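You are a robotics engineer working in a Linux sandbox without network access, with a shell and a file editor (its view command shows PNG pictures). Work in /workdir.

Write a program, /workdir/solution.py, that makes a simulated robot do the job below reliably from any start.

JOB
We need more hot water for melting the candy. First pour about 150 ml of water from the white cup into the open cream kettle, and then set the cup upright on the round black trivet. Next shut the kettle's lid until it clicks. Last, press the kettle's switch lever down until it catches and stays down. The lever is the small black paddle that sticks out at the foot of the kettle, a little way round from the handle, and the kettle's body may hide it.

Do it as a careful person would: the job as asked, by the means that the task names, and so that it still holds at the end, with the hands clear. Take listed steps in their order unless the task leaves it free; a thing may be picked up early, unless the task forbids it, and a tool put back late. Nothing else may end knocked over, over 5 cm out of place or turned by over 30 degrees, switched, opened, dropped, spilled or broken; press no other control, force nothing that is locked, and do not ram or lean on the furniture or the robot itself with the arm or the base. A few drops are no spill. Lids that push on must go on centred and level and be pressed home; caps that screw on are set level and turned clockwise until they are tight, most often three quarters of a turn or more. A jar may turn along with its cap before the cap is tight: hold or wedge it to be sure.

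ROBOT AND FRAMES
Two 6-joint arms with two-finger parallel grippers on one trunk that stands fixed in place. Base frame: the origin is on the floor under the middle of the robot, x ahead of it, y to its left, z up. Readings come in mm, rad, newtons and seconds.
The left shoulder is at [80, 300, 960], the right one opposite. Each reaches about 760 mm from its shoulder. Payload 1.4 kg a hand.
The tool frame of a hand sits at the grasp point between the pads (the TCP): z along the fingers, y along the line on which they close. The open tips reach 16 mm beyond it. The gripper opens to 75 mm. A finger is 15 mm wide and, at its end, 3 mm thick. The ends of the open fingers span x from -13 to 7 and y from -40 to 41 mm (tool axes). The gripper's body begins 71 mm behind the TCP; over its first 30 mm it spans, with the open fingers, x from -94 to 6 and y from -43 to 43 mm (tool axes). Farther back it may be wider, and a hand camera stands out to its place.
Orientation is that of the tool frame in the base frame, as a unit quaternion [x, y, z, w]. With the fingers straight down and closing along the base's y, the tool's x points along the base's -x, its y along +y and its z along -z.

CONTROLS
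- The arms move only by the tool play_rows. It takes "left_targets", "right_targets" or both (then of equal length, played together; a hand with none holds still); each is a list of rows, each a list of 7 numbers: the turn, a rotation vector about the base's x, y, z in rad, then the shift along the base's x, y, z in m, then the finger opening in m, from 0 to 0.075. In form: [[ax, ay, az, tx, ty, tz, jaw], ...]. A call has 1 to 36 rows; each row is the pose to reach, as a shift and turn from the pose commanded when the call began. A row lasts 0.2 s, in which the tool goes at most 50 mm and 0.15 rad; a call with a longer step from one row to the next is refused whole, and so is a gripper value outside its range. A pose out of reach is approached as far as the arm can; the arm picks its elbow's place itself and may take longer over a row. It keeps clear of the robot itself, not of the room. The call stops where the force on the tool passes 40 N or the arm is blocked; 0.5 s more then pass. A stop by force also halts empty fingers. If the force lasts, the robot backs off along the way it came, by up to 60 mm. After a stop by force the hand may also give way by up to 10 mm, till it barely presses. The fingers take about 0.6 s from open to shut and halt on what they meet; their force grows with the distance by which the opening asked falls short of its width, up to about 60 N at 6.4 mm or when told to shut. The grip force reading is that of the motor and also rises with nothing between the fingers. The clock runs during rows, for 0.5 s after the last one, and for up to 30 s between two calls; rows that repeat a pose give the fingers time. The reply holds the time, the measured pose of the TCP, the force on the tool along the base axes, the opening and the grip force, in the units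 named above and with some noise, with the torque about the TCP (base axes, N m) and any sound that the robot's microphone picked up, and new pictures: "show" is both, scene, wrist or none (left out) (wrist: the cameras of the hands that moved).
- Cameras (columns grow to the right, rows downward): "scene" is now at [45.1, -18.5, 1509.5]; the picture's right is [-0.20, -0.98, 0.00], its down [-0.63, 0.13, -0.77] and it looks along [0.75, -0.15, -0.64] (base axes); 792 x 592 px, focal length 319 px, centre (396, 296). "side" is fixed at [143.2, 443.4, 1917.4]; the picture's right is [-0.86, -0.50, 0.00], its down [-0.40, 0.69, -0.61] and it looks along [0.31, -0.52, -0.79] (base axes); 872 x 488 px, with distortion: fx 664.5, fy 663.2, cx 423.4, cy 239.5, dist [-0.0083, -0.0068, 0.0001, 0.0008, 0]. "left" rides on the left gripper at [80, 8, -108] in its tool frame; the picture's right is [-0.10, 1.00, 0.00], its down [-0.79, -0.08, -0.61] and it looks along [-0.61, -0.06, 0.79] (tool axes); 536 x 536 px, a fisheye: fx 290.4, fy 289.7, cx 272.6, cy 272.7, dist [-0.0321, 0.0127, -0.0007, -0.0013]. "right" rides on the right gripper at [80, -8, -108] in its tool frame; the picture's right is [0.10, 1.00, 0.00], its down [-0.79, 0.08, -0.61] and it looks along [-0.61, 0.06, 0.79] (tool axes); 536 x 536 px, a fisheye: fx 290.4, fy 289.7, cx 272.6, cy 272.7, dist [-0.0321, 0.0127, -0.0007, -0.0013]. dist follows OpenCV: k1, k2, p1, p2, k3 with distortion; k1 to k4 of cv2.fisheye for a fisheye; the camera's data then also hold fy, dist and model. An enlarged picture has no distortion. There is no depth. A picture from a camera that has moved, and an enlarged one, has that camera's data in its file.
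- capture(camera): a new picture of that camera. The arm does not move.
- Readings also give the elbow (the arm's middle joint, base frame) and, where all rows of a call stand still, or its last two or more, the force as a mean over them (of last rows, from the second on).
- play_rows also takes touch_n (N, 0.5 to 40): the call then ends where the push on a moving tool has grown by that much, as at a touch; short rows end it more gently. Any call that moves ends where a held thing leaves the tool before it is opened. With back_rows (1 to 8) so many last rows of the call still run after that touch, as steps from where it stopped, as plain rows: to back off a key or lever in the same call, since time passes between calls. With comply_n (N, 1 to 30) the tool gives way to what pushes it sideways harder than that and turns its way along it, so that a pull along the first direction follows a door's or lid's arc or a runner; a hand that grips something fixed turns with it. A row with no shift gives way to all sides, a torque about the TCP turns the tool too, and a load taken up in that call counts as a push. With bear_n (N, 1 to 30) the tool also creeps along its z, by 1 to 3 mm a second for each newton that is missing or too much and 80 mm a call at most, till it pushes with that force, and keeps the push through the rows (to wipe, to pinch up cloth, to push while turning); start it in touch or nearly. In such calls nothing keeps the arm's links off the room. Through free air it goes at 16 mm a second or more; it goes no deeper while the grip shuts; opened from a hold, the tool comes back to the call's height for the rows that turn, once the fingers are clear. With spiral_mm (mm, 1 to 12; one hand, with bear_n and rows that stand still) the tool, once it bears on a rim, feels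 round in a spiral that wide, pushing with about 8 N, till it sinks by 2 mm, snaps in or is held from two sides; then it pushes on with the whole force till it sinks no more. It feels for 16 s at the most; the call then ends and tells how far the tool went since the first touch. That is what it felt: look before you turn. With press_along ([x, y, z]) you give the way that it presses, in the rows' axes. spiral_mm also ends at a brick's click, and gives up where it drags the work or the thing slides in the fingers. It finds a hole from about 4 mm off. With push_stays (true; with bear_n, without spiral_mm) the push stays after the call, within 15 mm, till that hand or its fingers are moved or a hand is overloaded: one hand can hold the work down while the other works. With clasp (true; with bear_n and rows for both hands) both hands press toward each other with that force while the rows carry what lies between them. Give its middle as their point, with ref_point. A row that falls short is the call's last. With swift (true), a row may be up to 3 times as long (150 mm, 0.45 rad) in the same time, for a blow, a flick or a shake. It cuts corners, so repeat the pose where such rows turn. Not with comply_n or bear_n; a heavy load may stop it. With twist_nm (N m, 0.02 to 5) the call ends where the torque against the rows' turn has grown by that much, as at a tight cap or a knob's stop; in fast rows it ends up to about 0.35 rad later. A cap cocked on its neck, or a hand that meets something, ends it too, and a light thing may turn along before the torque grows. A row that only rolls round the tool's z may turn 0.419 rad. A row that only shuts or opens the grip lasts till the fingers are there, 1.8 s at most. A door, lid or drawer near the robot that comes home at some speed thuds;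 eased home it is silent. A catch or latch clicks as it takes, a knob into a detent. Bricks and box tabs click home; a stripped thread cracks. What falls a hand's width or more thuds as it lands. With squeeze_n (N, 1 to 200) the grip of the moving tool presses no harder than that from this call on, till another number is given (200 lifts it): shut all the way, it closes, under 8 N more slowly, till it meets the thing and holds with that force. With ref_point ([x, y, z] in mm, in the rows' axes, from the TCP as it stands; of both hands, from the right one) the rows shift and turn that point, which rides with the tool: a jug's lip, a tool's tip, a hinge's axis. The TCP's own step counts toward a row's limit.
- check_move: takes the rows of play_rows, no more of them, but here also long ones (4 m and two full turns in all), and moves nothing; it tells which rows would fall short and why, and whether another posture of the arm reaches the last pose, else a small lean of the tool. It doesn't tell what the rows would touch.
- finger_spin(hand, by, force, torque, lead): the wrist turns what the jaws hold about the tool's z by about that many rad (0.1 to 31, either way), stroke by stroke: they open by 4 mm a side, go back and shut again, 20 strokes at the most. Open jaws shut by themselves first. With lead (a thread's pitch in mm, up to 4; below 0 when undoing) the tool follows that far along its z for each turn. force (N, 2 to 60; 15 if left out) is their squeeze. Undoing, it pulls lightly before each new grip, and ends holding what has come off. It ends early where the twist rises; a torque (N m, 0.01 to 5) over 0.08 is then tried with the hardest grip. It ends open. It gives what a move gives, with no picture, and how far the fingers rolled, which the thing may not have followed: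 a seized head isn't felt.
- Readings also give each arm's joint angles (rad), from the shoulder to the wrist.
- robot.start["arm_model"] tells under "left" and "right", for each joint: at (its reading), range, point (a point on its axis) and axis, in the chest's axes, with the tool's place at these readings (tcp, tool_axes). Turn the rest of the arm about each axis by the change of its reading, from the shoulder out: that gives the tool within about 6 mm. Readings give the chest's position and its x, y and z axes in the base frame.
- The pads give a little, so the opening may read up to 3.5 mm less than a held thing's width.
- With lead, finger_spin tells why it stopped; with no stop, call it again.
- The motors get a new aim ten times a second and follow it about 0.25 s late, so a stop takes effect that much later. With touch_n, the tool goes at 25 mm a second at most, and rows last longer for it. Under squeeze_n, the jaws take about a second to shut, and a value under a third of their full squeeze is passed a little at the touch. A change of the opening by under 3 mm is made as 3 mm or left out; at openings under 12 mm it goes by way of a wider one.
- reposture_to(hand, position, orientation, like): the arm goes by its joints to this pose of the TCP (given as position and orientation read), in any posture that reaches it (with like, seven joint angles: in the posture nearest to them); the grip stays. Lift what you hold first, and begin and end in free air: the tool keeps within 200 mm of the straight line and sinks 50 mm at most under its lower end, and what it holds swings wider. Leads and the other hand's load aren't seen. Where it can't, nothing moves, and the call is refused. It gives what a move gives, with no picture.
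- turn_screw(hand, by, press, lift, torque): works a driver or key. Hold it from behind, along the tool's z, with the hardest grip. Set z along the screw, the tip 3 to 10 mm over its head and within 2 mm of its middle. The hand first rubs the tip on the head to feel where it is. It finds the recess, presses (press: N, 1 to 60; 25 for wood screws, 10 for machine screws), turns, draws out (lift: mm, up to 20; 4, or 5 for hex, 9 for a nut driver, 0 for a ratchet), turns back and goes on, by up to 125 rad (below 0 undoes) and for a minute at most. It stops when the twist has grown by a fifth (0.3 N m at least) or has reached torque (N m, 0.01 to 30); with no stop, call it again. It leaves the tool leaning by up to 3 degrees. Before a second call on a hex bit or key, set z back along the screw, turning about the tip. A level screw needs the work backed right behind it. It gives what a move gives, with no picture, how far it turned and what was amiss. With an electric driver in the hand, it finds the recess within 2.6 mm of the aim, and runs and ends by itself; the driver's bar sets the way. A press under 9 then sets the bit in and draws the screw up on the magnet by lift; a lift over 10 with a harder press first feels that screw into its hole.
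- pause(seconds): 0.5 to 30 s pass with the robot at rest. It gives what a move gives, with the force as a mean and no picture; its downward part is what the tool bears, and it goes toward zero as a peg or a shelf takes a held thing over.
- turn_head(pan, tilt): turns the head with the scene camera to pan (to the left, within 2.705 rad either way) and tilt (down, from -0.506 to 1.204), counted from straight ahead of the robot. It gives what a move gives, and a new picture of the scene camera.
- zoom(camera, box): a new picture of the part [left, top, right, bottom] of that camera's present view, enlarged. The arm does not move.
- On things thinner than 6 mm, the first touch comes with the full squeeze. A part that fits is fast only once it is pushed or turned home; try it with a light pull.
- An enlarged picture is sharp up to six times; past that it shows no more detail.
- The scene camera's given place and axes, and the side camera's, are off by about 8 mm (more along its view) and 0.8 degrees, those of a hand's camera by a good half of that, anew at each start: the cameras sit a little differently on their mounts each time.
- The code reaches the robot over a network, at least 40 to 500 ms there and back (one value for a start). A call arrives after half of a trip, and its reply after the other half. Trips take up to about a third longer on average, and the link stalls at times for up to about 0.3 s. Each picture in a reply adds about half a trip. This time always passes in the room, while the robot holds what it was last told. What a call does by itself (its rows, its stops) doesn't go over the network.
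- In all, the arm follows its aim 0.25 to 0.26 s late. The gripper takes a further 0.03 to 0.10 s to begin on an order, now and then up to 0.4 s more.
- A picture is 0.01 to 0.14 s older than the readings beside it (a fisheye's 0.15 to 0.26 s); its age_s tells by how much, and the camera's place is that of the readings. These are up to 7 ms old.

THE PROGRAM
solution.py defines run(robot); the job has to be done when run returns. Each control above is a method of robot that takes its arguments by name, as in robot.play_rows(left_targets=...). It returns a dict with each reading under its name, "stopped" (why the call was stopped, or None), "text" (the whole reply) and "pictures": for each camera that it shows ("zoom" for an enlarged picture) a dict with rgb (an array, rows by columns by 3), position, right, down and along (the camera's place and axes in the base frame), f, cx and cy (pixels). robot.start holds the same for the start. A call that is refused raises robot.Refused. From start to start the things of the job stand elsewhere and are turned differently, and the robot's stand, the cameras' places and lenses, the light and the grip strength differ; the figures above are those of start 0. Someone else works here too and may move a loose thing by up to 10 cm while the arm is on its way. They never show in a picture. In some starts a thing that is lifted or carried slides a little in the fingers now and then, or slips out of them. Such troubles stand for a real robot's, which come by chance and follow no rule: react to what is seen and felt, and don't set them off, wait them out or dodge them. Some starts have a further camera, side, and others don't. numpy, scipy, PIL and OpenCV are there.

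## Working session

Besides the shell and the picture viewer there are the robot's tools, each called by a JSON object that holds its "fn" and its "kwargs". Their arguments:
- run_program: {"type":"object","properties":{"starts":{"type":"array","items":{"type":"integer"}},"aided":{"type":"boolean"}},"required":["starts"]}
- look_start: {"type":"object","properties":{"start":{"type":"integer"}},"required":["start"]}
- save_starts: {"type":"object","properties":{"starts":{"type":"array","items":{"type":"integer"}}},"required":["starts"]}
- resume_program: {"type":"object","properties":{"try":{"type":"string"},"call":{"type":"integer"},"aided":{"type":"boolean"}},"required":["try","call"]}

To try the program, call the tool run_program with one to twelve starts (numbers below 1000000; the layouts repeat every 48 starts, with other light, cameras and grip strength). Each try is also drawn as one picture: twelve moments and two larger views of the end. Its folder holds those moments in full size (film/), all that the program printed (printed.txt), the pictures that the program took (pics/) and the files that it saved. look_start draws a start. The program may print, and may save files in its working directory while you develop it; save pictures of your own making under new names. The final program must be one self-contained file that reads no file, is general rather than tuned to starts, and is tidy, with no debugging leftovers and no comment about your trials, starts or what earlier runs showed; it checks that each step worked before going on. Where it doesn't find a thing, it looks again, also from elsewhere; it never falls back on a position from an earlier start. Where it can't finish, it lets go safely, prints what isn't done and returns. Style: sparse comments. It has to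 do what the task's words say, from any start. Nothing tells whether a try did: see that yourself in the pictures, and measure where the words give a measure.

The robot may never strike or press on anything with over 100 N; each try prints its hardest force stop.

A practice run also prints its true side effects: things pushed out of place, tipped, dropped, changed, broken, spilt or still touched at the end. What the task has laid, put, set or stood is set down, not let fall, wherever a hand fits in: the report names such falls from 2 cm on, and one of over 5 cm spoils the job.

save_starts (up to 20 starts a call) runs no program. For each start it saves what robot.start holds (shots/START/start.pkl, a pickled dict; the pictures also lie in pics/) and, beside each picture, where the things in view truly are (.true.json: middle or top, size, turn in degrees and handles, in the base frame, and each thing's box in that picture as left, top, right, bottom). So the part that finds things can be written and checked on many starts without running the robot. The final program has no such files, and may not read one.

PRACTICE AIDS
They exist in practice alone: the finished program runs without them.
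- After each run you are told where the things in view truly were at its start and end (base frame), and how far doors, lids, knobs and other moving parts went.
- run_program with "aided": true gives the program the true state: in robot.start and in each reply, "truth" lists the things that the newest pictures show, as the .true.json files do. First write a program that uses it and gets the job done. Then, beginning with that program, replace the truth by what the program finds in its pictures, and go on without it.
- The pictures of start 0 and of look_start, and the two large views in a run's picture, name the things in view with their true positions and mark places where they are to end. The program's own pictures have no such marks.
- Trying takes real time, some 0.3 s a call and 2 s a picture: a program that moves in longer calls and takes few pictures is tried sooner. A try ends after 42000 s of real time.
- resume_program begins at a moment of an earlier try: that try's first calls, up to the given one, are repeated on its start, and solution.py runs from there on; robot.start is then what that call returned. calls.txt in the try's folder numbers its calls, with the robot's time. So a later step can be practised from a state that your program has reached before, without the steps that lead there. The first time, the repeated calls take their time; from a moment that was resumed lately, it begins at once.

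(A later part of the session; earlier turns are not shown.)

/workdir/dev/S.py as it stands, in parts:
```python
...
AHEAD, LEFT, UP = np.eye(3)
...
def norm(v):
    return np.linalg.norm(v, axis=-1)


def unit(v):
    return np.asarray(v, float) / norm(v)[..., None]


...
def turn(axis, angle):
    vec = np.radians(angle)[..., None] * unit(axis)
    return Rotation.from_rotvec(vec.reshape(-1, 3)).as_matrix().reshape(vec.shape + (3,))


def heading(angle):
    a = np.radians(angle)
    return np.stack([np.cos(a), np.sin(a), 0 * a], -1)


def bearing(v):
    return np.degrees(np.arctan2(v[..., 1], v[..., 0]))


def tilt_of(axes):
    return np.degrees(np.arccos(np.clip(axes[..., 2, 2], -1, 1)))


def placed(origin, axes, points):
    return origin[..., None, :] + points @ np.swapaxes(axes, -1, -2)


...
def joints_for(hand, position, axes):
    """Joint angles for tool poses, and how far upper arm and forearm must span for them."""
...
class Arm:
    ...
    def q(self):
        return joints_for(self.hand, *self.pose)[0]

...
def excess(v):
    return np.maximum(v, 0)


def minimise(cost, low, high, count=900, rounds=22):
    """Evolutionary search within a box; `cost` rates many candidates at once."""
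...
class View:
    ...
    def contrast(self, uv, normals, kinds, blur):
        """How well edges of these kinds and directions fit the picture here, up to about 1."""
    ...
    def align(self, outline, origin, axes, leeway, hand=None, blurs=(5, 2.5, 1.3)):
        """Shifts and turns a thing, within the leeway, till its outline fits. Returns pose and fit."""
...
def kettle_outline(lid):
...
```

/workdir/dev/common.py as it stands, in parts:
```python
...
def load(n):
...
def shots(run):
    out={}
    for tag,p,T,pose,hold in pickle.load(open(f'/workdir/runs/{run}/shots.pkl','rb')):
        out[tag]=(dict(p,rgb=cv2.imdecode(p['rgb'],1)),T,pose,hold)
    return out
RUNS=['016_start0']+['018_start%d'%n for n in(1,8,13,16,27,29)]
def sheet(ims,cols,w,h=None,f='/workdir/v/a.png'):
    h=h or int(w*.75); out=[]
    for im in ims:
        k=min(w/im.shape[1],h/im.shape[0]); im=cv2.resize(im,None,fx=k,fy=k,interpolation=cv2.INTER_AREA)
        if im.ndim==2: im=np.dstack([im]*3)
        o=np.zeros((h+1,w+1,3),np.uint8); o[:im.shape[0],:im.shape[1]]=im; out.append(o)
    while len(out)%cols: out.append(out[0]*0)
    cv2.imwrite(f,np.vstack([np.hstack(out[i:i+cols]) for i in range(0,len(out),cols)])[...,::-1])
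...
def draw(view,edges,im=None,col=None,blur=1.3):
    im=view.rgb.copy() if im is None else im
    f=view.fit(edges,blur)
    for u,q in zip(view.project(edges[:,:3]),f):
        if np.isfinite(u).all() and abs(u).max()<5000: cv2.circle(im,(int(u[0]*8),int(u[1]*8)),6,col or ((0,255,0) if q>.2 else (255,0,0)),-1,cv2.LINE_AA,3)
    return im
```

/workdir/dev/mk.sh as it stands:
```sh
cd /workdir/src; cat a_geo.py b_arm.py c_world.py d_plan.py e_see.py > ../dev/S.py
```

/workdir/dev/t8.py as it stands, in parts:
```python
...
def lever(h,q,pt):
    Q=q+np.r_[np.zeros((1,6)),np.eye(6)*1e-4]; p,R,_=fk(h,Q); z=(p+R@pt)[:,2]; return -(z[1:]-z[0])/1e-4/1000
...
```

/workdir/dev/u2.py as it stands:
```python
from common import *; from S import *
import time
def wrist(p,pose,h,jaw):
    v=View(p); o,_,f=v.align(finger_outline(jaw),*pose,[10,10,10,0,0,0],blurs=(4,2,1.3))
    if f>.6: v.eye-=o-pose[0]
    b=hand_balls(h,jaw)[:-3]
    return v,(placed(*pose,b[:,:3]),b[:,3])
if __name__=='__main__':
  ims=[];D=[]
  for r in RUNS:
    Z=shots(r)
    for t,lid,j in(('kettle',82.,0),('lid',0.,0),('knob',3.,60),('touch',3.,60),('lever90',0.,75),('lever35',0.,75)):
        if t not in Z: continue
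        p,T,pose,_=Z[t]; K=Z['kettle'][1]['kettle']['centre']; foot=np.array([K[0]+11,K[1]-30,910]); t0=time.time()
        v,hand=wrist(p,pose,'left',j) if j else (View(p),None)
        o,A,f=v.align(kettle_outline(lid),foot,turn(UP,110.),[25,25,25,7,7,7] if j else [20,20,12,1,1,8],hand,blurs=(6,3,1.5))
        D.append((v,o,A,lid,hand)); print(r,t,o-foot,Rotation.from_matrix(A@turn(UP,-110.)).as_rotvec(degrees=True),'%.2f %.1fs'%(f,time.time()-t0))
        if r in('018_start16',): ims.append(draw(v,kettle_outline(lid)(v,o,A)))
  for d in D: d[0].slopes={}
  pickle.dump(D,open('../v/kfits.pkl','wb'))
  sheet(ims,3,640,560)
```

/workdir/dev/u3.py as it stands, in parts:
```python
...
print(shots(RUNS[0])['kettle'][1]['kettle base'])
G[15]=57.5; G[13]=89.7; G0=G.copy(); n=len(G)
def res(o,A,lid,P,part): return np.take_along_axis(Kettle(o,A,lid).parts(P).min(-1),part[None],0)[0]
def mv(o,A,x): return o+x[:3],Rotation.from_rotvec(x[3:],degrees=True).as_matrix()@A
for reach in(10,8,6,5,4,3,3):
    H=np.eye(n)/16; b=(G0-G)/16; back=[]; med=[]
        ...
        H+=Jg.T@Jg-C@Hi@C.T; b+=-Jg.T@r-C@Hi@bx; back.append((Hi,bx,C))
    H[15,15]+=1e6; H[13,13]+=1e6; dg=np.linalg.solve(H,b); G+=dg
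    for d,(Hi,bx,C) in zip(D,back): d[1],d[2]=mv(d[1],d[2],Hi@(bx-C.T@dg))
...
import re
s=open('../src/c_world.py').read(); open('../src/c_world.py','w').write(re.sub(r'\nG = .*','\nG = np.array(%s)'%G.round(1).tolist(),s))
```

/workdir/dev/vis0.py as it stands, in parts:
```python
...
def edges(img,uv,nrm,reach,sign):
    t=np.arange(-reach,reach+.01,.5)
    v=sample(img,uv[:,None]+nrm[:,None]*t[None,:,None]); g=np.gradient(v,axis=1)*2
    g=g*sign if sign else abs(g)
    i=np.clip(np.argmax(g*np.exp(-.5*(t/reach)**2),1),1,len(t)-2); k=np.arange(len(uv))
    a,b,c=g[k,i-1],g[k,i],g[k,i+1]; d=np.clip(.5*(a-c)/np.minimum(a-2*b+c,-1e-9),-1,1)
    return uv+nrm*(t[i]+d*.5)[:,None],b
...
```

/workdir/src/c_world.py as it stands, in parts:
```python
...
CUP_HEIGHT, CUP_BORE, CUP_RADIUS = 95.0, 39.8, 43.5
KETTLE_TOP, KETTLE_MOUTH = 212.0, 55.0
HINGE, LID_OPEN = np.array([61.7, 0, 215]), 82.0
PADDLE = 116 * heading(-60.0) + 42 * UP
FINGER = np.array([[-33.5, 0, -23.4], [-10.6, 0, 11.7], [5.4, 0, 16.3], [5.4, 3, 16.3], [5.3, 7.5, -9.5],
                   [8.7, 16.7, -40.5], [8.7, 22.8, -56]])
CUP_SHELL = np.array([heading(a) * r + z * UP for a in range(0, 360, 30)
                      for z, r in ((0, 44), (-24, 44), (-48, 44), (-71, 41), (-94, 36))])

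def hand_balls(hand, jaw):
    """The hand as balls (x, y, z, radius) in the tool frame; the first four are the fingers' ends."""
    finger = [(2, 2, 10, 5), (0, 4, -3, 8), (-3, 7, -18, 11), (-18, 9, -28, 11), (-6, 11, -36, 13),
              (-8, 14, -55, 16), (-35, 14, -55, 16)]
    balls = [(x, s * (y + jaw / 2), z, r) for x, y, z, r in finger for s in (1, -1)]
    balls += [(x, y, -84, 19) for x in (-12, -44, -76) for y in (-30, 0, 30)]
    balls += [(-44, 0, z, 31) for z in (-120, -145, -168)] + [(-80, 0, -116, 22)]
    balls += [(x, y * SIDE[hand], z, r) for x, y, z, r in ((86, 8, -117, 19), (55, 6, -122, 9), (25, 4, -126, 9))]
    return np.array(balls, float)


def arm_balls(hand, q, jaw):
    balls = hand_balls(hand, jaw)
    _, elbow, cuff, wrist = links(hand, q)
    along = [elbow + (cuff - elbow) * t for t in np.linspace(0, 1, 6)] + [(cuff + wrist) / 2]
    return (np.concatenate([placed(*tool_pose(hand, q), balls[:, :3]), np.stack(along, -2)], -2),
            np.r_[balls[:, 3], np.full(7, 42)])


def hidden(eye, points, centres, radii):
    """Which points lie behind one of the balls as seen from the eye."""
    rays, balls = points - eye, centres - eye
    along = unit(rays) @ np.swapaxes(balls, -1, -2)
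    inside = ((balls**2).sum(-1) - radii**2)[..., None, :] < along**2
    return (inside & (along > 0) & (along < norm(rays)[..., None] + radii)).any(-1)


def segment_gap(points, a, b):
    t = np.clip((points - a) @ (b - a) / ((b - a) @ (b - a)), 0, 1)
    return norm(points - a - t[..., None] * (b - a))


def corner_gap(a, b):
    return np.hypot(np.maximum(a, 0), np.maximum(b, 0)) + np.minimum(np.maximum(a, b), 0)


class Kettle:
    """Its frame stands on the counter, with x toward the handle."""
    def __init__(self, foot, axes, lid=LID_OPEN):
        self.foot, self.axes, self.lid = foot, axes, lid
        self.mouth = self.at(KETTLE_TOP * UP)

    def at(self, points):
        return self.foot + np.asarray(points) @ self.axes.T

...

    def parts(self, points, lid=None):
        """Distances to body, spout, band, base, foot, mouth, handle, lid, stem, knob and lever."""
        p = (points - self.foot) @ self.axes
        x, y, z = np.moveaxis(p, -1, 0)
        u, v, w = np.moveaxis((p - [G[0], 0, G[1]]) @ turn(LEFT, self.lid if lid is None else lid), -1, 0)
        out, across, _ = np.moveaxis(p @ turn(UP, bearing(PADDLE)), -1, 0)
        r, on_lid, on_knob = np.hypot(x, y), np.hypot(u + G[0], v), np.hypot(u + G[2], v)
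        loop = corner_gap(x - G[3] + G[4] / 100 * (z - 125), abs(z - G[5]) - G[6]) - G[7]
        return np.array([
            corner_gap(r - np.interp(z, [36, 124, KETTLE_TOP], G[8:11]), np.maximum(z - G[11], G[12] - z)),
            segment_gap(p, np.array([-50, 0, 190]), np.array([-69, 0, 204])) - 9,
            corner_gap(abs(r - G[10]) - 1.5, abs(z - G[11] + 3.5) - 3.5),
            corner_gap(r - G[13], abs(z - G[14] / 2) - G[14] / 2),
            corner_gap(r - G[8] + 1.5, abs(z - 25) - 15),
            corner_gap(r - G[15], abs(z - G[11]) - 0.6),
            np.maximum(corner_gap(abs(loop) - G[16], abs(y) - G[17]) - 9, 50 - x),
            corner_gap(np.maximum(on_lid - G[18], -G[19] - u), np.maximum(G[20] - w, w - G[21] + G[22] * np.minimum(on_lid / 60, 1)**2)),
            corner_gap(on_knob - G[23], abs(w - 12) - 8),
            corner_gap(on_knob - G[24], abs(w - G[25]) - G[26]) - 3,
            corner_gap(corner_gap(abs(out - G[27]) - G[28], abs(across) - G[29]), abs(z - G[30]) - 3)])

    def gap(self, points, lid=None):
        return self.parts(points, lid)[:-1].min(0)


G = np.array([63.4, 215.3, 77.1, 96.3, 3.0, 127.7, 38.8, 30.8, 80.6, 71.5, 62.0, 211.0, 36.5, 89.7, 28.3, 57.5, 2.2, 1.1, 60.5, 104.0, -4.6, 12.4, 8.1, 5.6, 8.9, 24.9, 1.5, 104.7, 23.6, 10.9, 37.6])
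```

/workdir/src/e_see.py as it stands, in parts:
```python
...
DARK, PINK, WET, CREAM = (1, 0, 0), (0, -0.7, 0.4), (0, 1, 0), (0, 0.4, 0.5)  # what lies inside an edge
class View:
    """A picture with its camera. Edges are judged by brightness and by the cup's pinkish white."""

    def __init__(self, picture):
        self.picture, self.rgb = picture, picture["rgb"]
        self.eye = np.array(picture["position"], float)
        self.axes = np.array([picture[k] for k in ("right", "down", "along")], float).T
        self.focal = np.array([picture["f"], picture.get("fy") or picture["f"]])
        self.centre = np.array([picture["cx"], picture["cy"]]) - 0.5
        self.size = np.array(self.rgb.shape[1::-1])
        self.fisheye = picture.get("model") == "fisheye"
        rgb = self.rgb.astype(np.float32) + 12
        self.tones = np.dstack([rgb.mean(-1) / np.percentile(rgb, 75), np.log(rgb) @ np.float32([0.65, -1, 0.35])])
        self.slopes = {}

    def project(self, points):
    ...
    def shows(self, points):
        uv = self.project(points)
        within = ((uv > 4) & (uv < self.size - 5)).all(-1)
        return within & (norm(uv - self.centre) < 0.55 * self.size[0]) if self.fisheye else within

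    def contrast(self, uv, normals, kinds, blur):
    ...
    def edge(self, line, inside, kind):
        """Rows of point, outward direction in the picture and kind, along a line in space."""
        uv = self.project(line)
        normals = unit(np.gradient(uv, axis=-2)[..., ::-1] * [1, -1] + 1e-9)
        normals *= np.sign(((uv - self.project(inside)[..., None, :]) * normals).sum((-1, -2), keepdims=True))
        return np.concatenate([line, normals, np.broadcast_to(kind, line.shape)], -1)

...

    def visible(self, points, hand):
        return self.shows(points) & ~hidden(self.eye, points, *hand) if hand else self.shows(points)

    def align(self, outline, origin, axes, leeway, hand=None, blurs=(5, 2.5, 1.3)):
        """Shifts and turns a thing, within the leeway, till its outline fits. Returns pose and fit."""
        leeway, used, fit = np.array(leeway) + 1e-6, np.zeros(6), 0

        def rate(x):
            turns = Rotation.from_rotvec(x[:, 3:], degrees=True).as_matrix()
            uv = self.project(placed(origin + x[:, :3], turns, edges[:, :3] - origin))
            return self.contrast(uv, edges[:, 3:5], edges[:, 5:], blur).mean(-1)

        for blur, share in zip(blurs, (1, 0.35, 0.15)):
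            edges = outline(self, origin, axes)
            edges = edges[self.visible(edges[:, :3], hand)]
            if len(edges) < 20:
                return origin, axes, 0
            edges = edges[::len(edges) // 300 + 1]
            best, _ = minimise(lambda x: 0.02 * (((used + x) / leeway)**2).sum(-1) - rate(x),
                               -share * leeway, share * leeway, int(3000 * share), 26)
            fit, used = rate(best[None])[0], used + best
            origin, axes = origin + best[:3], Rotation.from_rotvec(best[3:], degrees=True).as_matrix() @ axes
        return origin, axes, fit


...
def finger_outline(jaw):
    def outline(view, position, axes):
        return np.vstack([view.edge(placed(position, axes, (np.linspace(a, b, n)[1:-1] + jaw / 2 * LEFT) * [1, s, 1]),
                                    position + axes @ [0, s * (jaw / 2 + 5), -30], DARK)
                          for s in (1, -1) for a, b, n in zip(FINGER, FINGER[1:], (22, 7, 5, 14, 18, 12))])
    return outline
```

```bash
cd /workdir/dev; python3 - <<'E'
s=open('u3.py').read()
s=s.replace("G[15]=57.5; G[13]=89.7;","FX=[0,1,8,13,14,15,11]; G[FX]=[61.7,215,78.3,89.5,23,57,211.5];").replace("H[15,15]+=1e6; H[13,13]+=1e6;","H[FX,FX]+=1e6;").replace("(10,8,6,5,4,3,3)","(8,8,6,6,5,5,4,4,3,3)")
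open('u3.py','w').write(s)
E
python3 u3.py | tail -2; sh mk.sh; python3 u2.py | cut -c10- | grep -v "touch\|lid"
```

```text
3 [0.49, 0.47, 0.48, 0.29, 0.39, 0.41]
[61.7, 215.0, 76.2, 96.3, 3.3, 128.0, 38.7, 30.7, 78.3, 71.7, 61.6, 211.5, 35.8, 89.5, 23.0, 57.0, 2.2, 1.0, 60.4, 103.2, -3.8, 13.3, 8.7, 5.7, 8.9, 25.6, 1.5, 103.3, 25.3, 10.8, 37.4]
0 kettle [-6.6 -5.3 -1.2] [-0.3 -0.2 -1.4] 0.52 2.0s
0 knob [ 1.5 -7.8  0.2] [-1.6  0.5  2. ] 0.54 2.2s
0 lever90 [-3.6 -9.4  0. ] [ 1.5 -0.7  1.4] 0.54 1.6s
0 lever35 [-5.3 -4.6  2.7] [-0.1  0.3 -0.1] 0.49 1.9s
1 kettle [  5.4  -5.9 -11.2] [ 0.1 -0.6 -0.4] 0.51 1.4s
1 knob [ 6.5 -4.4  0. ] [-0.5 -0.4 -1.1] 0.53 1.0s
1 lever90 [ 2.   0.3 -2.7] [ 1.3 -1.2 -0.5] 0.53 1.6s
1 lever35 [ 0.4 -9.2 -2.4] [ 0.4 -2.4  3. ] 0.49 2.2s
8 kettle [ 8.9 -9.3 -3. ] [ 0.   0.5 -0.9] 0.52 1.6s
8 knob [ -4.4  16.7 -25.1] [3.2 5.  0.9] 0.54 1.7s
8 lever90 [ -7.   -6.  -13.7] [ 1.   3.9 -0.5] 0.53 2.0s
8 lever35 [ -5.7  -6.1 -17.8] [2.7 2.6 1. ] 0.52 2.0s
13 kettle [ 23.8  -5.7 -10.1] [ 0.3 -0.1  0.6] 0.52 1.6s
13 knob [-0.  -4.6 -9.5] [ 0.3  2.6 -0.5] 0.56 1.4s
13 lever90 [ -0.   -9.7 -10.5] [ 2.2 -0.1  0.8] 0.55 1.4s
13 lever35 [-3.  -5.4 -7.1] [3.3 0.3 0.7] 0.51 2.0s
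16 kettle [12.1  1.1 -8.7] [ 0.4  0.3 -0.8] 0.50 1.9s
16 knob [-1.9 -9.3  3.4] [-1.   1.8  3.9] 0.50 1.1s
16 lever90 [ 1.2 -1.7 -0.9] [ 0.7  0.1 -0.2] 0.52 1.5s
16 lever35 [-2.3 -8.7  0. ] [ 1.5 -0.6  3.7] 0.52 1.4s
27 kettle [ 0.1 -2.8 -7.8] [ 0.8  0.  -2.4] 0.52 1.4s
27 knob [-4.1 -1.8 -5.6] [0.  2.8 0.9] 0.59 1.7s
27 lever90 [-3.3 -4.5 -4.5] [ 2.2 -0.6 -1. ] 0.59 1.6s
27 lever35 [-1.2 -5.4 -8.1] [ 3.9 -1.9 -1.7] 0.51 2.0s
29 kettle [-3.6  1.5 13.4] [ 0.3 -0.1 -1.4] 0.52 1.5s
29 knob [  9.6 -12.5   8.6] [-2.1 -0.3  0.7] 0.55 1.3s
29 lever90 [ 7.6 -9.4 -4. ] [ 2.6 -3.4  3. ] 0.52 1.2s
29 lever35 [ 2.3 -3.4 -0. ] [ 2.6 -2.8  2.2] 0.49 1.2s
```

```bash
cd /workdir; python3 - <<'E'
s=open('src/c_world.py').read()
i=s.index('    def parts(')
s=s[:i]+'''    def parts(self, points, lid=None):
        """Distances to body, spout, band, base, foot, mouth, handle, lid, stem, knob and lever."""
        p = (points - self.foot) @ self.axes
        x, y, z = np.moveaxis(p, -1, 0)
        u, v, w = np.moveaxis((p - HINGE) @ turn(LEFT, self.lid if lid is None else lid), -1, 0)
        out, across, _ = np.moveaxis(p @ turn(UP, bearing(PADDLE)), -1, 0)
        r, on_lid, on_knob = np.hypot(x, y), np.hypot(u + HINGE[0], v), np.hypot(u - KNOB[0], v)
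        loop = corner_gap(x + 0.031 * z - 99.5, abs(z - 127.3) - 38.5) - 30.3
        dome = 12 - 7.8 * np.minimum(on_lid / 60, 1)**2
        return np.array([
            corner_gap(r - np.interp(z, [36, 124, KETTLE_TOP], [79.2, 70.3, 60.8]), abs(z - 124) - 87),
            segment_gap(p, np.array([-50, 0, 190]), np.array([-69, 0, 204])) - 9,
            corner_gap(abs(r - 60.8) - 1.5, abs(z - 207.5) - 3.5),
            corner_gap(r - 89.7, abs(z - 13) - 12),
            corner_gap(r - 77.7, abs(z - 25) - 15),
            corner_gap(r - 58, abs(z - 211) - 0.6),
            np.maximum(corner_gap(abs(loop) - 2.1, abs(y) - 1.1) - 9, 50 - x),
            corner_gap(np.maximum(on_lid - 59.4, -103 - u), np.maximum(-4.2 - w, w - dome)),
            corner_gap(on_knob - 5.5, abs(w - 14) - 8),
            corner_gap(on_knob - 8.8, abs(w - 24.6) - 1.5) - 3,
            corner_gap(corner_gap(abs(out - 105) - 22, abs(across) - 11), abs(z - 38) - 3)])

    def gap(self, points, lid=None):
        return self.parts(points, lid)[:-1].min(0)
'''
s=s.replace("PADDLE = 116","KNOB = np.array([-74.5, 0, 12])  # its root, from the hinge\nPADDLE = 116")
open('src/c_world.py','w').write(s)
E
sh dev/mk.sh; cd dev; cat > u4.py <<'E'
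from u2 import *
rng=np.random.default_rng(1)
for r in RUNS:
    Z=shots(r); out=r[9:]
    for t,lid,j in(('knob',3.,60),('lever90',0.,75),('lever35',0.,75)):
        p,T,pose,_=Z[t]; K=Z['kettle'][1]['kettle']['centre']; foot=np.array([K[0]+11,K[1]-30,910])
        v,hand=wrist(p,pose,'left',j); tg=lambda k:k.on_lid(KNOB,3.) if lid else k.at(PADDLE); E=[]
        for i in range(4):
            o,A,f=v.align(kettle_outline(lid),foot+rng.uniform(-15,15,3),turn(UP,110.),[32,32,32,7,7,7],hand,blurs=(6,3,1.5))
            E.append([*(tg(Kettle(o,A))-tg(Kettle(foot,turn(UP,110.)))),f*100])
        out+=' | %s %s'%(np.median(E,0).round().astype(int),np.ptp(E,0).round().astype(int))
    print(out)
E
python3 u4.py
```

```text
0 | [ 6 -4  1 55] [2 3 2 9] | [-7 -8  2 56] [1 1 2 4] | [-6 -3  1 46] [6 6 6 7]
1 | [ 6 -3  2 58] [0 0 1 3] | [ 1 -2  1 55] [2 5 1 7] | [-2 -2  4 47] [5 2 6 7]
8 | [ 14   4 -26  58] [1 0 0 1] | [ -3  -6 -18  51] [1 2 1 5] | [ -4  -4 -16  52] [4 4 3 4]
13 | [ 9 -5 -9 61] [0 0 1 5] | [-1 -9 -6 51] [ 2  5  5 11] | [-4 -3 -2 49] [ 6  6 11  6]
16 | [ 3 -5  3 55] [1 0 1 5] | [ 1 -3  0 53] [3 3 2 6] | [-6 -2  3 54] [3 0 5 2]
27 | [ 5 -3 -5 60] [2 1 0 3] | [-2 -3  0 58] [1 2 1 2] | [  1 -11  -1  49] [2 6 2 7]
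29 | [ 7 -4 10 58] [0 0 0 5] | [ 1 -5  5 57] [2 3 2 3] | [-4 -4  6 47] [3 6 1 3]
```

```bash
cd /workdir/dev; sed -i 's/blurs=(6,3,1.5)/blurs=eval(sys.argv[1])/; s/^from u2 import \*/from u2 import *; import sys/' u4.py; export OMP_NUM_THREADS=1; (python3 u4.py 10,6,3.5 > /tmp/o1 &  python3 u4.py 8,4,2.5 > /tmp/o2; wait); cat /tmp/o1 /tmp/o2
```

```text
0 | [ 4 -2  1 57] [2 2 1 5] | [-5 -8  3 64] [2 3 2 2] | [-4 -5  2 56] [4 3 2 4]
1 | [ 5 -3  1 68] [1 0 0 1] | [ 2 -3  0 59] [0 2 1 3] | [-2 -3  3 57] [2 2 2 2]
8 | [ 15   4 -27  68] [0 1 0 1] | [ -6 -11 -18  62] [4 6 1 2] | [ -2  -3 -15  60] [4 4 2 1]
13 | [ 8 -6 -9 69] [1 0 0 1] | [ -3 -13  -6  62] [ 9 15  7  1] | [-2 -6 -3 56] [1 2 1 4]
16 | [ 4 -5  3 63] [5 1 1 3] | [ 1 -4 -1 61] [1 3 1 5] | [-5 -2  3 62] [4 2 1 5]
27 | [ 6 -2 -5 70] [1 1 0 2] | [-4 -8 -2 69] [1 2 3 2] | [ 1 -8  0 57] [1 3 1 4]
29 | [ 6 -4  9 66] [2 1 0 2] | [  0 -11   3  65] [5 9 5 6] | [-4 -5  7 57] [1 4 1 2]
0 | [ 4 -1  1 54] [5 4 0 8] | [-6 -7  3 62] [1 1 2 2] | [-5 -4  2 52] [6 3 2 7]
1 | [ 6 -3  2 63] [3 1 1 3] | [ 2 -3  0 58] [1 3 1 6] | [-1 -3  3 52] [4 2 2 5]
8 | [ 15   4 -27  65] [0 1 0 2] | [ -2  -5 -18  55] [3 6 1 3] | [ -5  -6 -16  57] [4 4 5 6]
13 | [ 8 -6 -9 63] [3 1 0 4] | [ -2 -11  -5  58] [ 6 11  2  7] | [-3 -4 -2 53] [3 6 3 3]
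16 | [ 5 -6  4 58] [5 2 1 3] | [ 0 -3 -1 58] [1 2 1 4] | [-6 -3  3 59] [2 1 3 2]
27 | [ 5 -3 -5 67] [1 1 0 3] | [-2 -5  0 63] [0 3 2 2] | [ 1 -8  0 53] [1 4 0 3]
29 | [ 7 -4 10 62] [0 0 0 4] | [ 1 -7  5 60] [2 7 4 9] | [-4 -6  7 53] [3 3 1 4]
```

```bash
cd /workdir; python3 - <<'E'
s=open('src/e_see.py').read()
s=s.replace("def align(self, outline, origin, axes, leeway, hand=None, blurs=(5, 2.5, 1.3)):","def align(self, outline, origin, axes, leeway, grain):")
s=s.replace("""        for blur, share in zip(blurs, (1, 0.35, 0.15)):
""","""        for coarse, share in ((4.5, 1), (2, 0.35), (1, 0.15)):
""").replace("edges[self.visible(edges[:, :3], hand)]","edges[self.shows(edges[:, :3])]")
s=s.replace("""            best, _ = minimise(""","""            blur = round(coarse * max(1.2, grain * self.focal[0] / np.median(norm(edges[:, :3] - self.eye))), 1)
            best, _ = minimise(""")
s=s.replace("""    def visible(self, points, hand):
        return self.shows(points) & ~hidden(self.eye, points, *hand) if hand else self.shows(points)

""","")
s=s.replace("""        return within & (norm(uv - self.centre) < 0.55 * self.size[0]) if self.fisheye else within
""","""        if self.fisheye:
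            within &= norm(uv - self.centre) < 0.55 * self.size[0]
        return within & ~hidden(self.eye, points, *self.hand) if self.hand else within
""").replace("""    def __init__(self, picture):
        self.picture, self.rgb = picture, picture["rgb"]""","""    def __init__(self, picture, hand=None):
        self.picture, self.rgb, self.hand = picture, picture["rgb"], hand""")
s+='''

def cup_outline(view, rim, axes):
    points = placed(rim, axes, revolve(CUP_OUTSIDE, 3))
    sight = unit(rim - view.eye)
    right = unit(np.cross(view.axes[:, 1], sight))
    flat = (points - view.eye) @ np.c_[right, np.cross(sight, right)] / ((points - view.eye) @ sight)[:, None]
    hull = cv2.convexHull(np.float32(1000 * flat), returnPoints=False)[:, 0]
    hull = np.r_[hull, hull[0]]
    way = np.r_[0, np.cumsum(norm(np.diff(flat[hull], axis=0)))]
    line = np.stack([np.interp(np.linspace(0, way[-1], 170), way, column) for column in points[hull].T], 1)
    rows = [view.edge(line, rim - 40 * axes[:, 2], PINK)]
    if sight @ axes[:, 2] < -0.1:
        rows.append(view.edge(placed(rim, axes, revolve([(0, CUP_BORE)], 3)), rim, DARK))
    return np.vstack(rows)


def water_in(view, rim, axes):
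    """Millilitres in the cup, from the height at which its lining changes colour; None if unseen."""
    depths = np.linspace(0, len(CUP_INSIDE) - 1, 150)
    lining = revolve(np.stack([np.interp(depths, range(len(CUP_INSIDE)), c) for c in CUP_INSIDE.T], 1), 2.3)
    eye = (view.eye - rim) @ axes
    entry = lining + (eye - lining) * lining[:, 2:] / (lining[:, 2:] - eye[2])
    points = placed(rim, axes, lining[norm(entry) < CUP_BORE - 1.5])
    points = points[view.shows(points)]
    if len(points) < 300:
        return None
    red, green, _ = (np.log(ndimage.map_coordinates(c, view.project(points).T[::-1], float, 1) + 12) for c in view.rgb.T.swapaxes(1, 2))
    heights = points[:, 2] - rim[2]
    levels = np.arange(heights.min(), -CUP_BORE * norm(axes[:2, 2]) + 3, 0.2)
    above = (heights - levels[:, None]) / 1.5
    weights = [excess(s * above) * np.exp(-above**2 / 2) + 1e-9 for s in (1, -1)]
    dry, wet = (w @ (red - green) / w.sum(1) for w in weights)
    step = (dry - wet) * np.minimum(1, weights[1].sum(1) / 30)
    water_in.step = step.max() if len(step) else 0
    return cup_volume(levels[step.argmax()], tilt_of(axes)) if len(step) and step.max() > 0.025 else None
'''
open('src/e_see.py','w').write(s)
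s=open('src/c_world.py').read()
i=s.index("CUP_SHELL ="); j=s.index("def hand_balls")
s=s[:i]+'''CUP_OUTSIDE = np.array([(0, CUP_RADIUS), (-25, 43.5), (-50, 43.5), (-72, 41), (-90, 37), (-CUP_HEIGHT, 33)])
CUP_INSIDE = np.array([(0, CUP_BORE), (-25, 39.8), (-50, 39.6), (-72, 37), (-89, 32.5), (-89.1, 0)])


def revolve(profile, step):
    return np.vstack([heading(np.arange(0.0, 360, step)) * r + z * UP for z, r in profile])


CUP_SHELL = revolve(CUP_OUTSIDE, 30)


def cup_volume(level, tilt):
    """Millilitres that lie below a level, counted from the middle of the tilted cup's rim."""
    z = np.arange(CUP_INSIDE[-2, 0] + 0.1, 0, 0.2)
    r = np.interp(-z, -CUP_INSIDE[:, 0], CUP_INSIDE[:, 1])
    lean = np.radians(max(tilt, 0.3))
    wet = np.clip((level - z * np.cos(lean)) / (r * np.sin(lean)), -1, 1)
    return (r**2 * (np.arccos(-wet) + wet * np.sqrt(1 - wet**2))).sum() * 0.2 / 1000


'''+s[j:]
open('src/c_world.py','w').write(s)
E
sh dev/mk.sh; cd dev; cat > u5.py <<'E'
from common import *; from S import *
import time
def wrist(p,pose,h,jaw):
    v=View(p); o,_,f=v.align(finger_outline(jaw),*pose,[10,10,10,0,0,0],.5)
    if f>.6: v.eye-=o-pose[0]
    b=hand_balls(h,jaw)[:-3]; v.hand=(placed(*pose,b[:,:3]),b[:,3])
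    return v
def crop(v,im,X,half):
    u=v.project(X); h=int(half*v.focal[0]/norm(X-v.eye)); return cv2.getRectSubPix(im,(2*h,2*h),tuple(map(float,u)))
if __name__=='__main__':
  ims=[];D=[]
  for r in RUNS:
    Z=shots(r); out=r[9:]
    for t,(p,T,pose,hold) in Z.items():
        if t in('cup','placed','above'):
            rim=np.array(T['white cup']['centre'])+[0,0,47.5]; A=np.eye(3)
            v=wrist(p,pose,'right',50) if t=='above' else View(p); lee=[32,32,32,6,6,0] if t=='above' else [25,25,20,0,0,0]
        elif (t in('show','over') or t[1].isdigit()) and r[-1]!='8':
            rim,A=pose[0]+pose[1]@hold[0],pose[1]@hold[1]; c,rr=arm_balls('right',joints_for('right',*pose)[0],8); v=View(p,(c,rr)); lee=[28,28,28,12,12,12]
        else: continue
        o,B,f=v.align(cup_outline,rim,A,lee,.5); V=water_in(v,o,B)
        out+=' | %s %d %.1f/%d %s'%(t,f*100,tilt_of(B),T['white cup']['tilt'],V and round(V))
        D.append((v,o,B,rim,A,t,f))
        if r in('018_start1','018_start29'): ims.append(crop(v,draw(v,cup_outline(v,o,B)),o-30*B[:,2],75))
    print(out)
  for d in D: d[0].slopes={}
  pickle.dump(D,open('../v/cfits.pkl','wb'))
  sheet(ims,7,270,270)
E
time python3 u5.py
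```

```text
0 | cup 48 0.0/0 214 | above 36 6.8/0 234 | show 55 27.0/27 220 | t42 51 46.6/41 170 | t58 60 56.6/55 None | t69 57 66.9/68 None | t52 58 55.6/53 None | t30 57 32.7/32 81 | over 41 6.1/7 None | placed 42 0.0/0 79
1 | cup 35 0.0/0 219 | above 36 3.2/0 224 | show 46 28.8/28 216 | t38 54 38.9/38 214 | t72 47 65.1/69 69 | t55 59 57.5/56 70 | t45 48 43.7/42 72 | t30 41 27.9/27 78 | over 40 10.9/7 83 | placed 39 0.0/0 73
8 | cup 55 0.0/0 214 | above 52 2.9/0 222 | placed 49 0.0/0 211
13 | cup 51 0.0/0 214 | above 46 6.1/0 None | show 58 30.2/30 218 | t38 57 37.6/37 217 | t68 64 66.0/62 None | t55 64 59.9/57 None | t45 57 50.2/48 None | t30 56 29.4/29 110 | over 52 11.1/11 112 | placed 50 0.0/0 108
16 | cup 55 0.0/0 214 | above 52 1.8/0 212 | show 58 26.9/27 216 | t38 61 37.8/37 217 | t72 60 67.3/69 None | t55 65 57.1/56 None | t45 57 47.4/46 73 | t30 58 30.3/30 77 | over 51 6.6/6 None | placed 55 0.0/0 None
27 | cup 56 0.0/0 210 | above 41 4.1/0 216 | show 61 33.3/33 219 | t38 60 37.9/38 214 | t69 64 66.2/64 None | t55 66 59.2/56 None | t45 57 49.5/46 87 | t30 61 30.7/31 105 | over 60 10.4/10 None | placed 55 0.0/0 None
29 | cup 51 0.0/0 214 | above 53 0.9/0 None | show 58 35.1/35 216 | t38 53 38.7/38 219 | t71 56 66.6/66 None | t55 57 56.5/56 None | t45 44 50.1/47 82 | t30 59 30.3/30 103 | over 58 6.5/6 None | placed 55 0.0/0 None
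real	1m7.930s
user	1m11.095s
sys	0m5.626s
```

View /workdir/v/a.png

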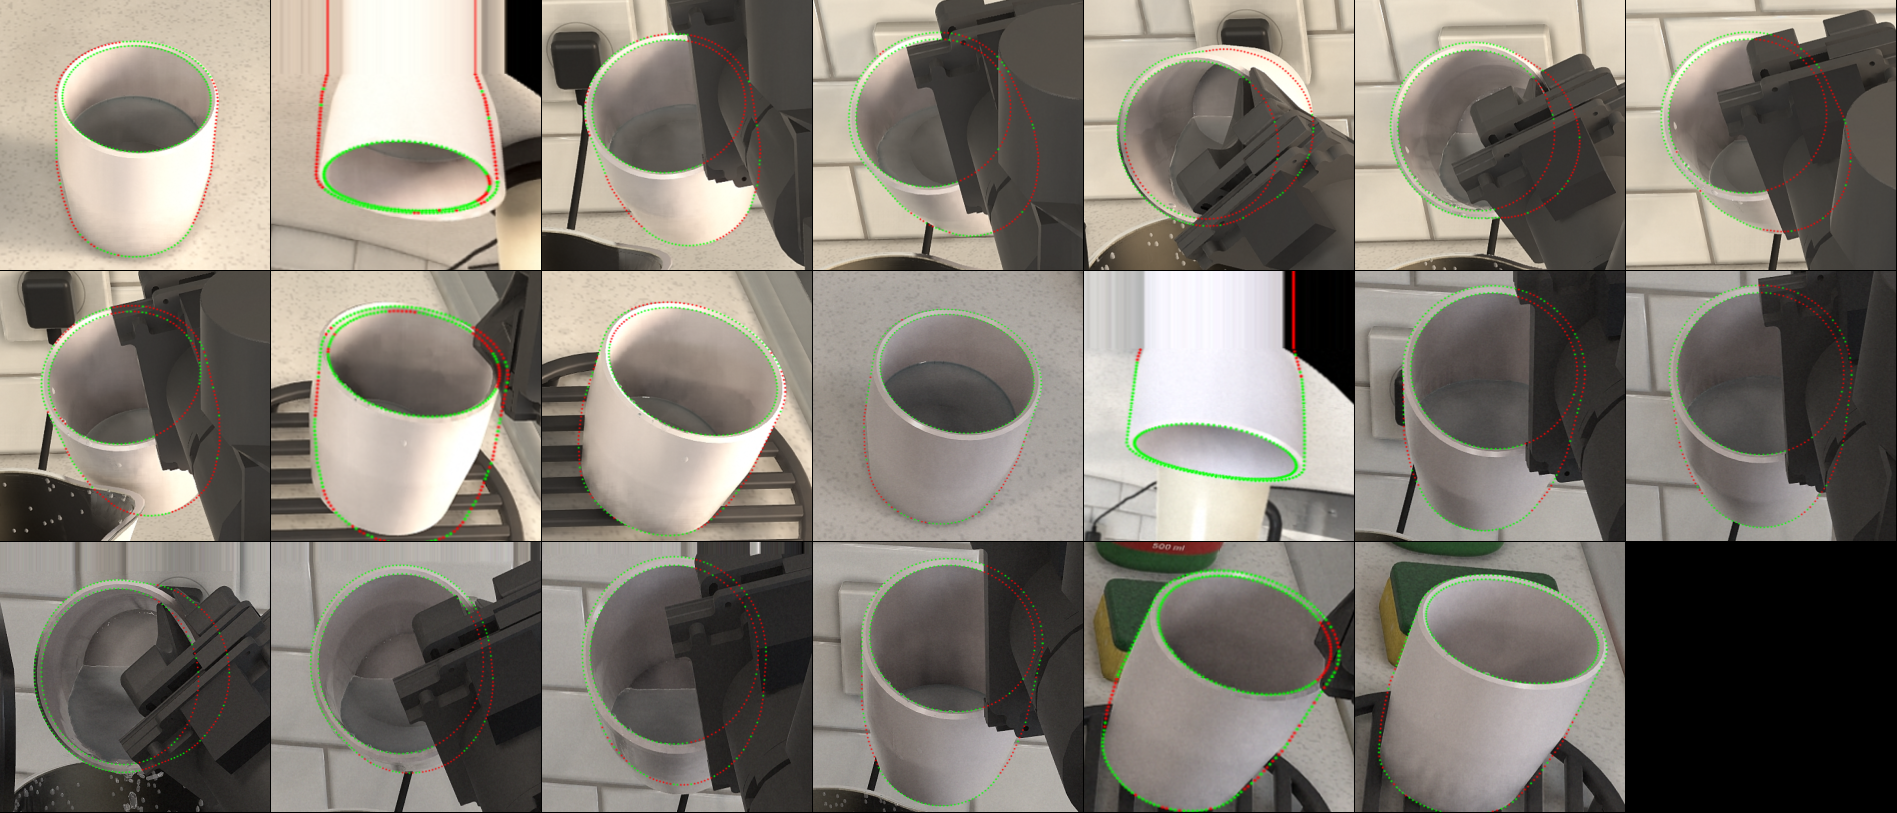

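```bash
cd /workdir/dev; cat > u6.py <<'E'
from common import *; from S import *; import S
D=[list(d) for d in pickle.load(open('../v/cfits.pkl','rb')) if d[6]>.45 and d[5] in('cup','show','t30','t38','above','placed','over')]
Zs=np.array([0,-12,-24,-36,-48,-60,-72,-84,-91,-95.]); G=np.r_[np.interp(-Zs,-CUP_OUTSIDE[:,0],CUP_OUTSIDE[:,1]),39.8]; G0=G.copy(); n=len(G)
def res(v,o,A,P,inner):
    p=(P-o)@A; r=norm(p[...,:2]); a=corner_gap(r-np.interp(-p[...,2],-Zs,G[:-1]),abs(p[...,2]+47.5)-47.5).min(-1)
    e=(v.eye-o)@A; q=p[:,0]; q=q+(e-q)*q[:,2:]/(q[:,2:]-e[2]); s=np.hypot(1*np.cross(unit(q),unit(e*[1,1,0]))[:,2],unit(e)[2]*unit(q)@unit(e*[1,1,0]))
    return np.where(inner,(norm(q)-G[-1])*s,a)
def mv(o,A,x): return o+x[:3],Rotation.from_rotvec(x[3:],degrees=True).as_matrix()@A
for reach in(7,7,6,5,4,4,3,3):
    S.CUP_OUTSIDE=np.c_[Zs,G[:-1]]; S.CUP_BORE=G[-1]
    H=np.eye(n)/4; b=(G0-G)/4; back=[]; med=[]
    for i,(v,o,A,o0,A0,tag,f) in enumerate(D):
        e=cup_outline(v,o,A); e=e[v.shows(e[:,:3])]
        ray=unit(e[:,:3]-v.eye); al=np.arange(-8,8.1,.25)[:,None]*ray[:,None]
        t=np.arange(-reach,reach+.1,.25); c=v.contrast(v.project(e[:,:3])+t[:,None,None]*e[:,3:5],e[:,3:5],e[:,5:],1.3); v.slopes={}
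        off=t[(c-.1*(t[:,None]/reach)**2).argmax(0)]
        J=np.stack([v.project(e[:,:3]+d)-v.project(e[:,:3]) for d in np.eye(3)],-1)
        P=e[:,:3]+(np.linalg.pinv(J)@(off[:,None]*e[:,3:5])[...,None])[...,0]
        ok=(c.max(0)>.3); P=(P[:,None]+al)[ok]; inner=e[ok,5]==1
        r=res(v,o,A,P,inner); w=1/np.sqrt(1+(r/(reach/10))**2); med.append(np.median(abs(r)))
        Jx=np.stack([(res(v,*mv(o,A,d*.1),P,inner)-res(v,*mv(o,A,-d*.1),P,inner))/.2 for d in np.eye(6)],1)*w[:,None]; Jg=[]
        for k in range(n): G[k]+=.1; Jg.append((res(v,o,A,P,inner)-r)/.1*w); G[k]-=.1
        Jg=np.array(Jg).T; r=r*w
        x0=np.r_[o-o0,Rotation.from_matrix(A@A0.T).as_rotvec(degrees=True)]; W=np.diag(1/np.array([9,9,9,3,3,3] if v.hand else [9,9,9,.4,.4,.4])**2)
        Hi=np.linalg.inv(Jx.T@Jx+W); bx=-Jx.T@r-W@x0; C=Jg.T@Jx
        H+=Jg.T@Jg-C@Hi@C.T; b+=-Jg.T@r-C@Hi@bx; back.append((Hi,bx,C))
    H[0,0]+=1e6; dg=np.linalg.solve(H,b); G+=dg
    for d,(Hi,bx,C) in zip(D,back): d[1],d[2]=mv(d[1],d[2],Hi@(bx-C.T@dg))
    print(reach,'%.2f'%np.mean(med),G)
for d in D:
    if d[5]=='cup': print(d[1]-d[3],d[2][:2,2]*57.3)
E
python3 u6.py; python3 - <<'E'
from common import *
ims=[]
for r,t in(('016_start0','t69'),('016_start0','t52'),('018_start16','lift')):
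    im=shots(r)[t][0]['rgb']; ims.append(im[50:420,220:600] if t!='lift' else im[20:330,200:510])
sheet(ims,3,600,600)
E
```

```text
7 0.25 [43.5 43.3 43.2 43.1 42.7 40.9 39.8 38.  36.4 33.5 39.7]
7 0.18 [43.5 43.2 43.1 43.  42.4 40.6 39.1 37.5 36.5 33.5 39.7]
6 0.16 [43.5 43.2 43.  42.9 42.3 40.5 39.  37.3 36.5 33.5 39.7]
5 0.15 [43.5 43.2 43.  42.9 42.3 40.4 38.9 37.2 36.4 33.4 39.7]
4 0.14 [43.5 43.3 43.  42.9 42.3 40.4 38.9 37.2 36.4 33.4 39.6]
4 0.14 [43.5 43.3 43.  42.9 42.3 40.4 38.9 37.2 36.4 33.4 39.6]
3 0.13 [43.5 43.3 43.1 42.9 42.3 40.4 38.9 37.2 36.4 33.4 39.6]
3 0.13 [43.5 43.3 43.1 42.9 42.3 40.4 38.9 37.2 36.4 33.3 39.6]
[-12.   -5.2  10.6] [-0.5  0.5]
[-0.4 -6.3  4.1] [-0.3 -0.2]
[16.  -4.8 -3.9] [-0.2  0. ]
[ 6.6  2.1 -3.1] [-0.3 -0.2]
[-3.5 -1.1 -1.6] [ 0.  -0.4]
[-7.2  0.1 20.7] [-0.4  0.1]
```

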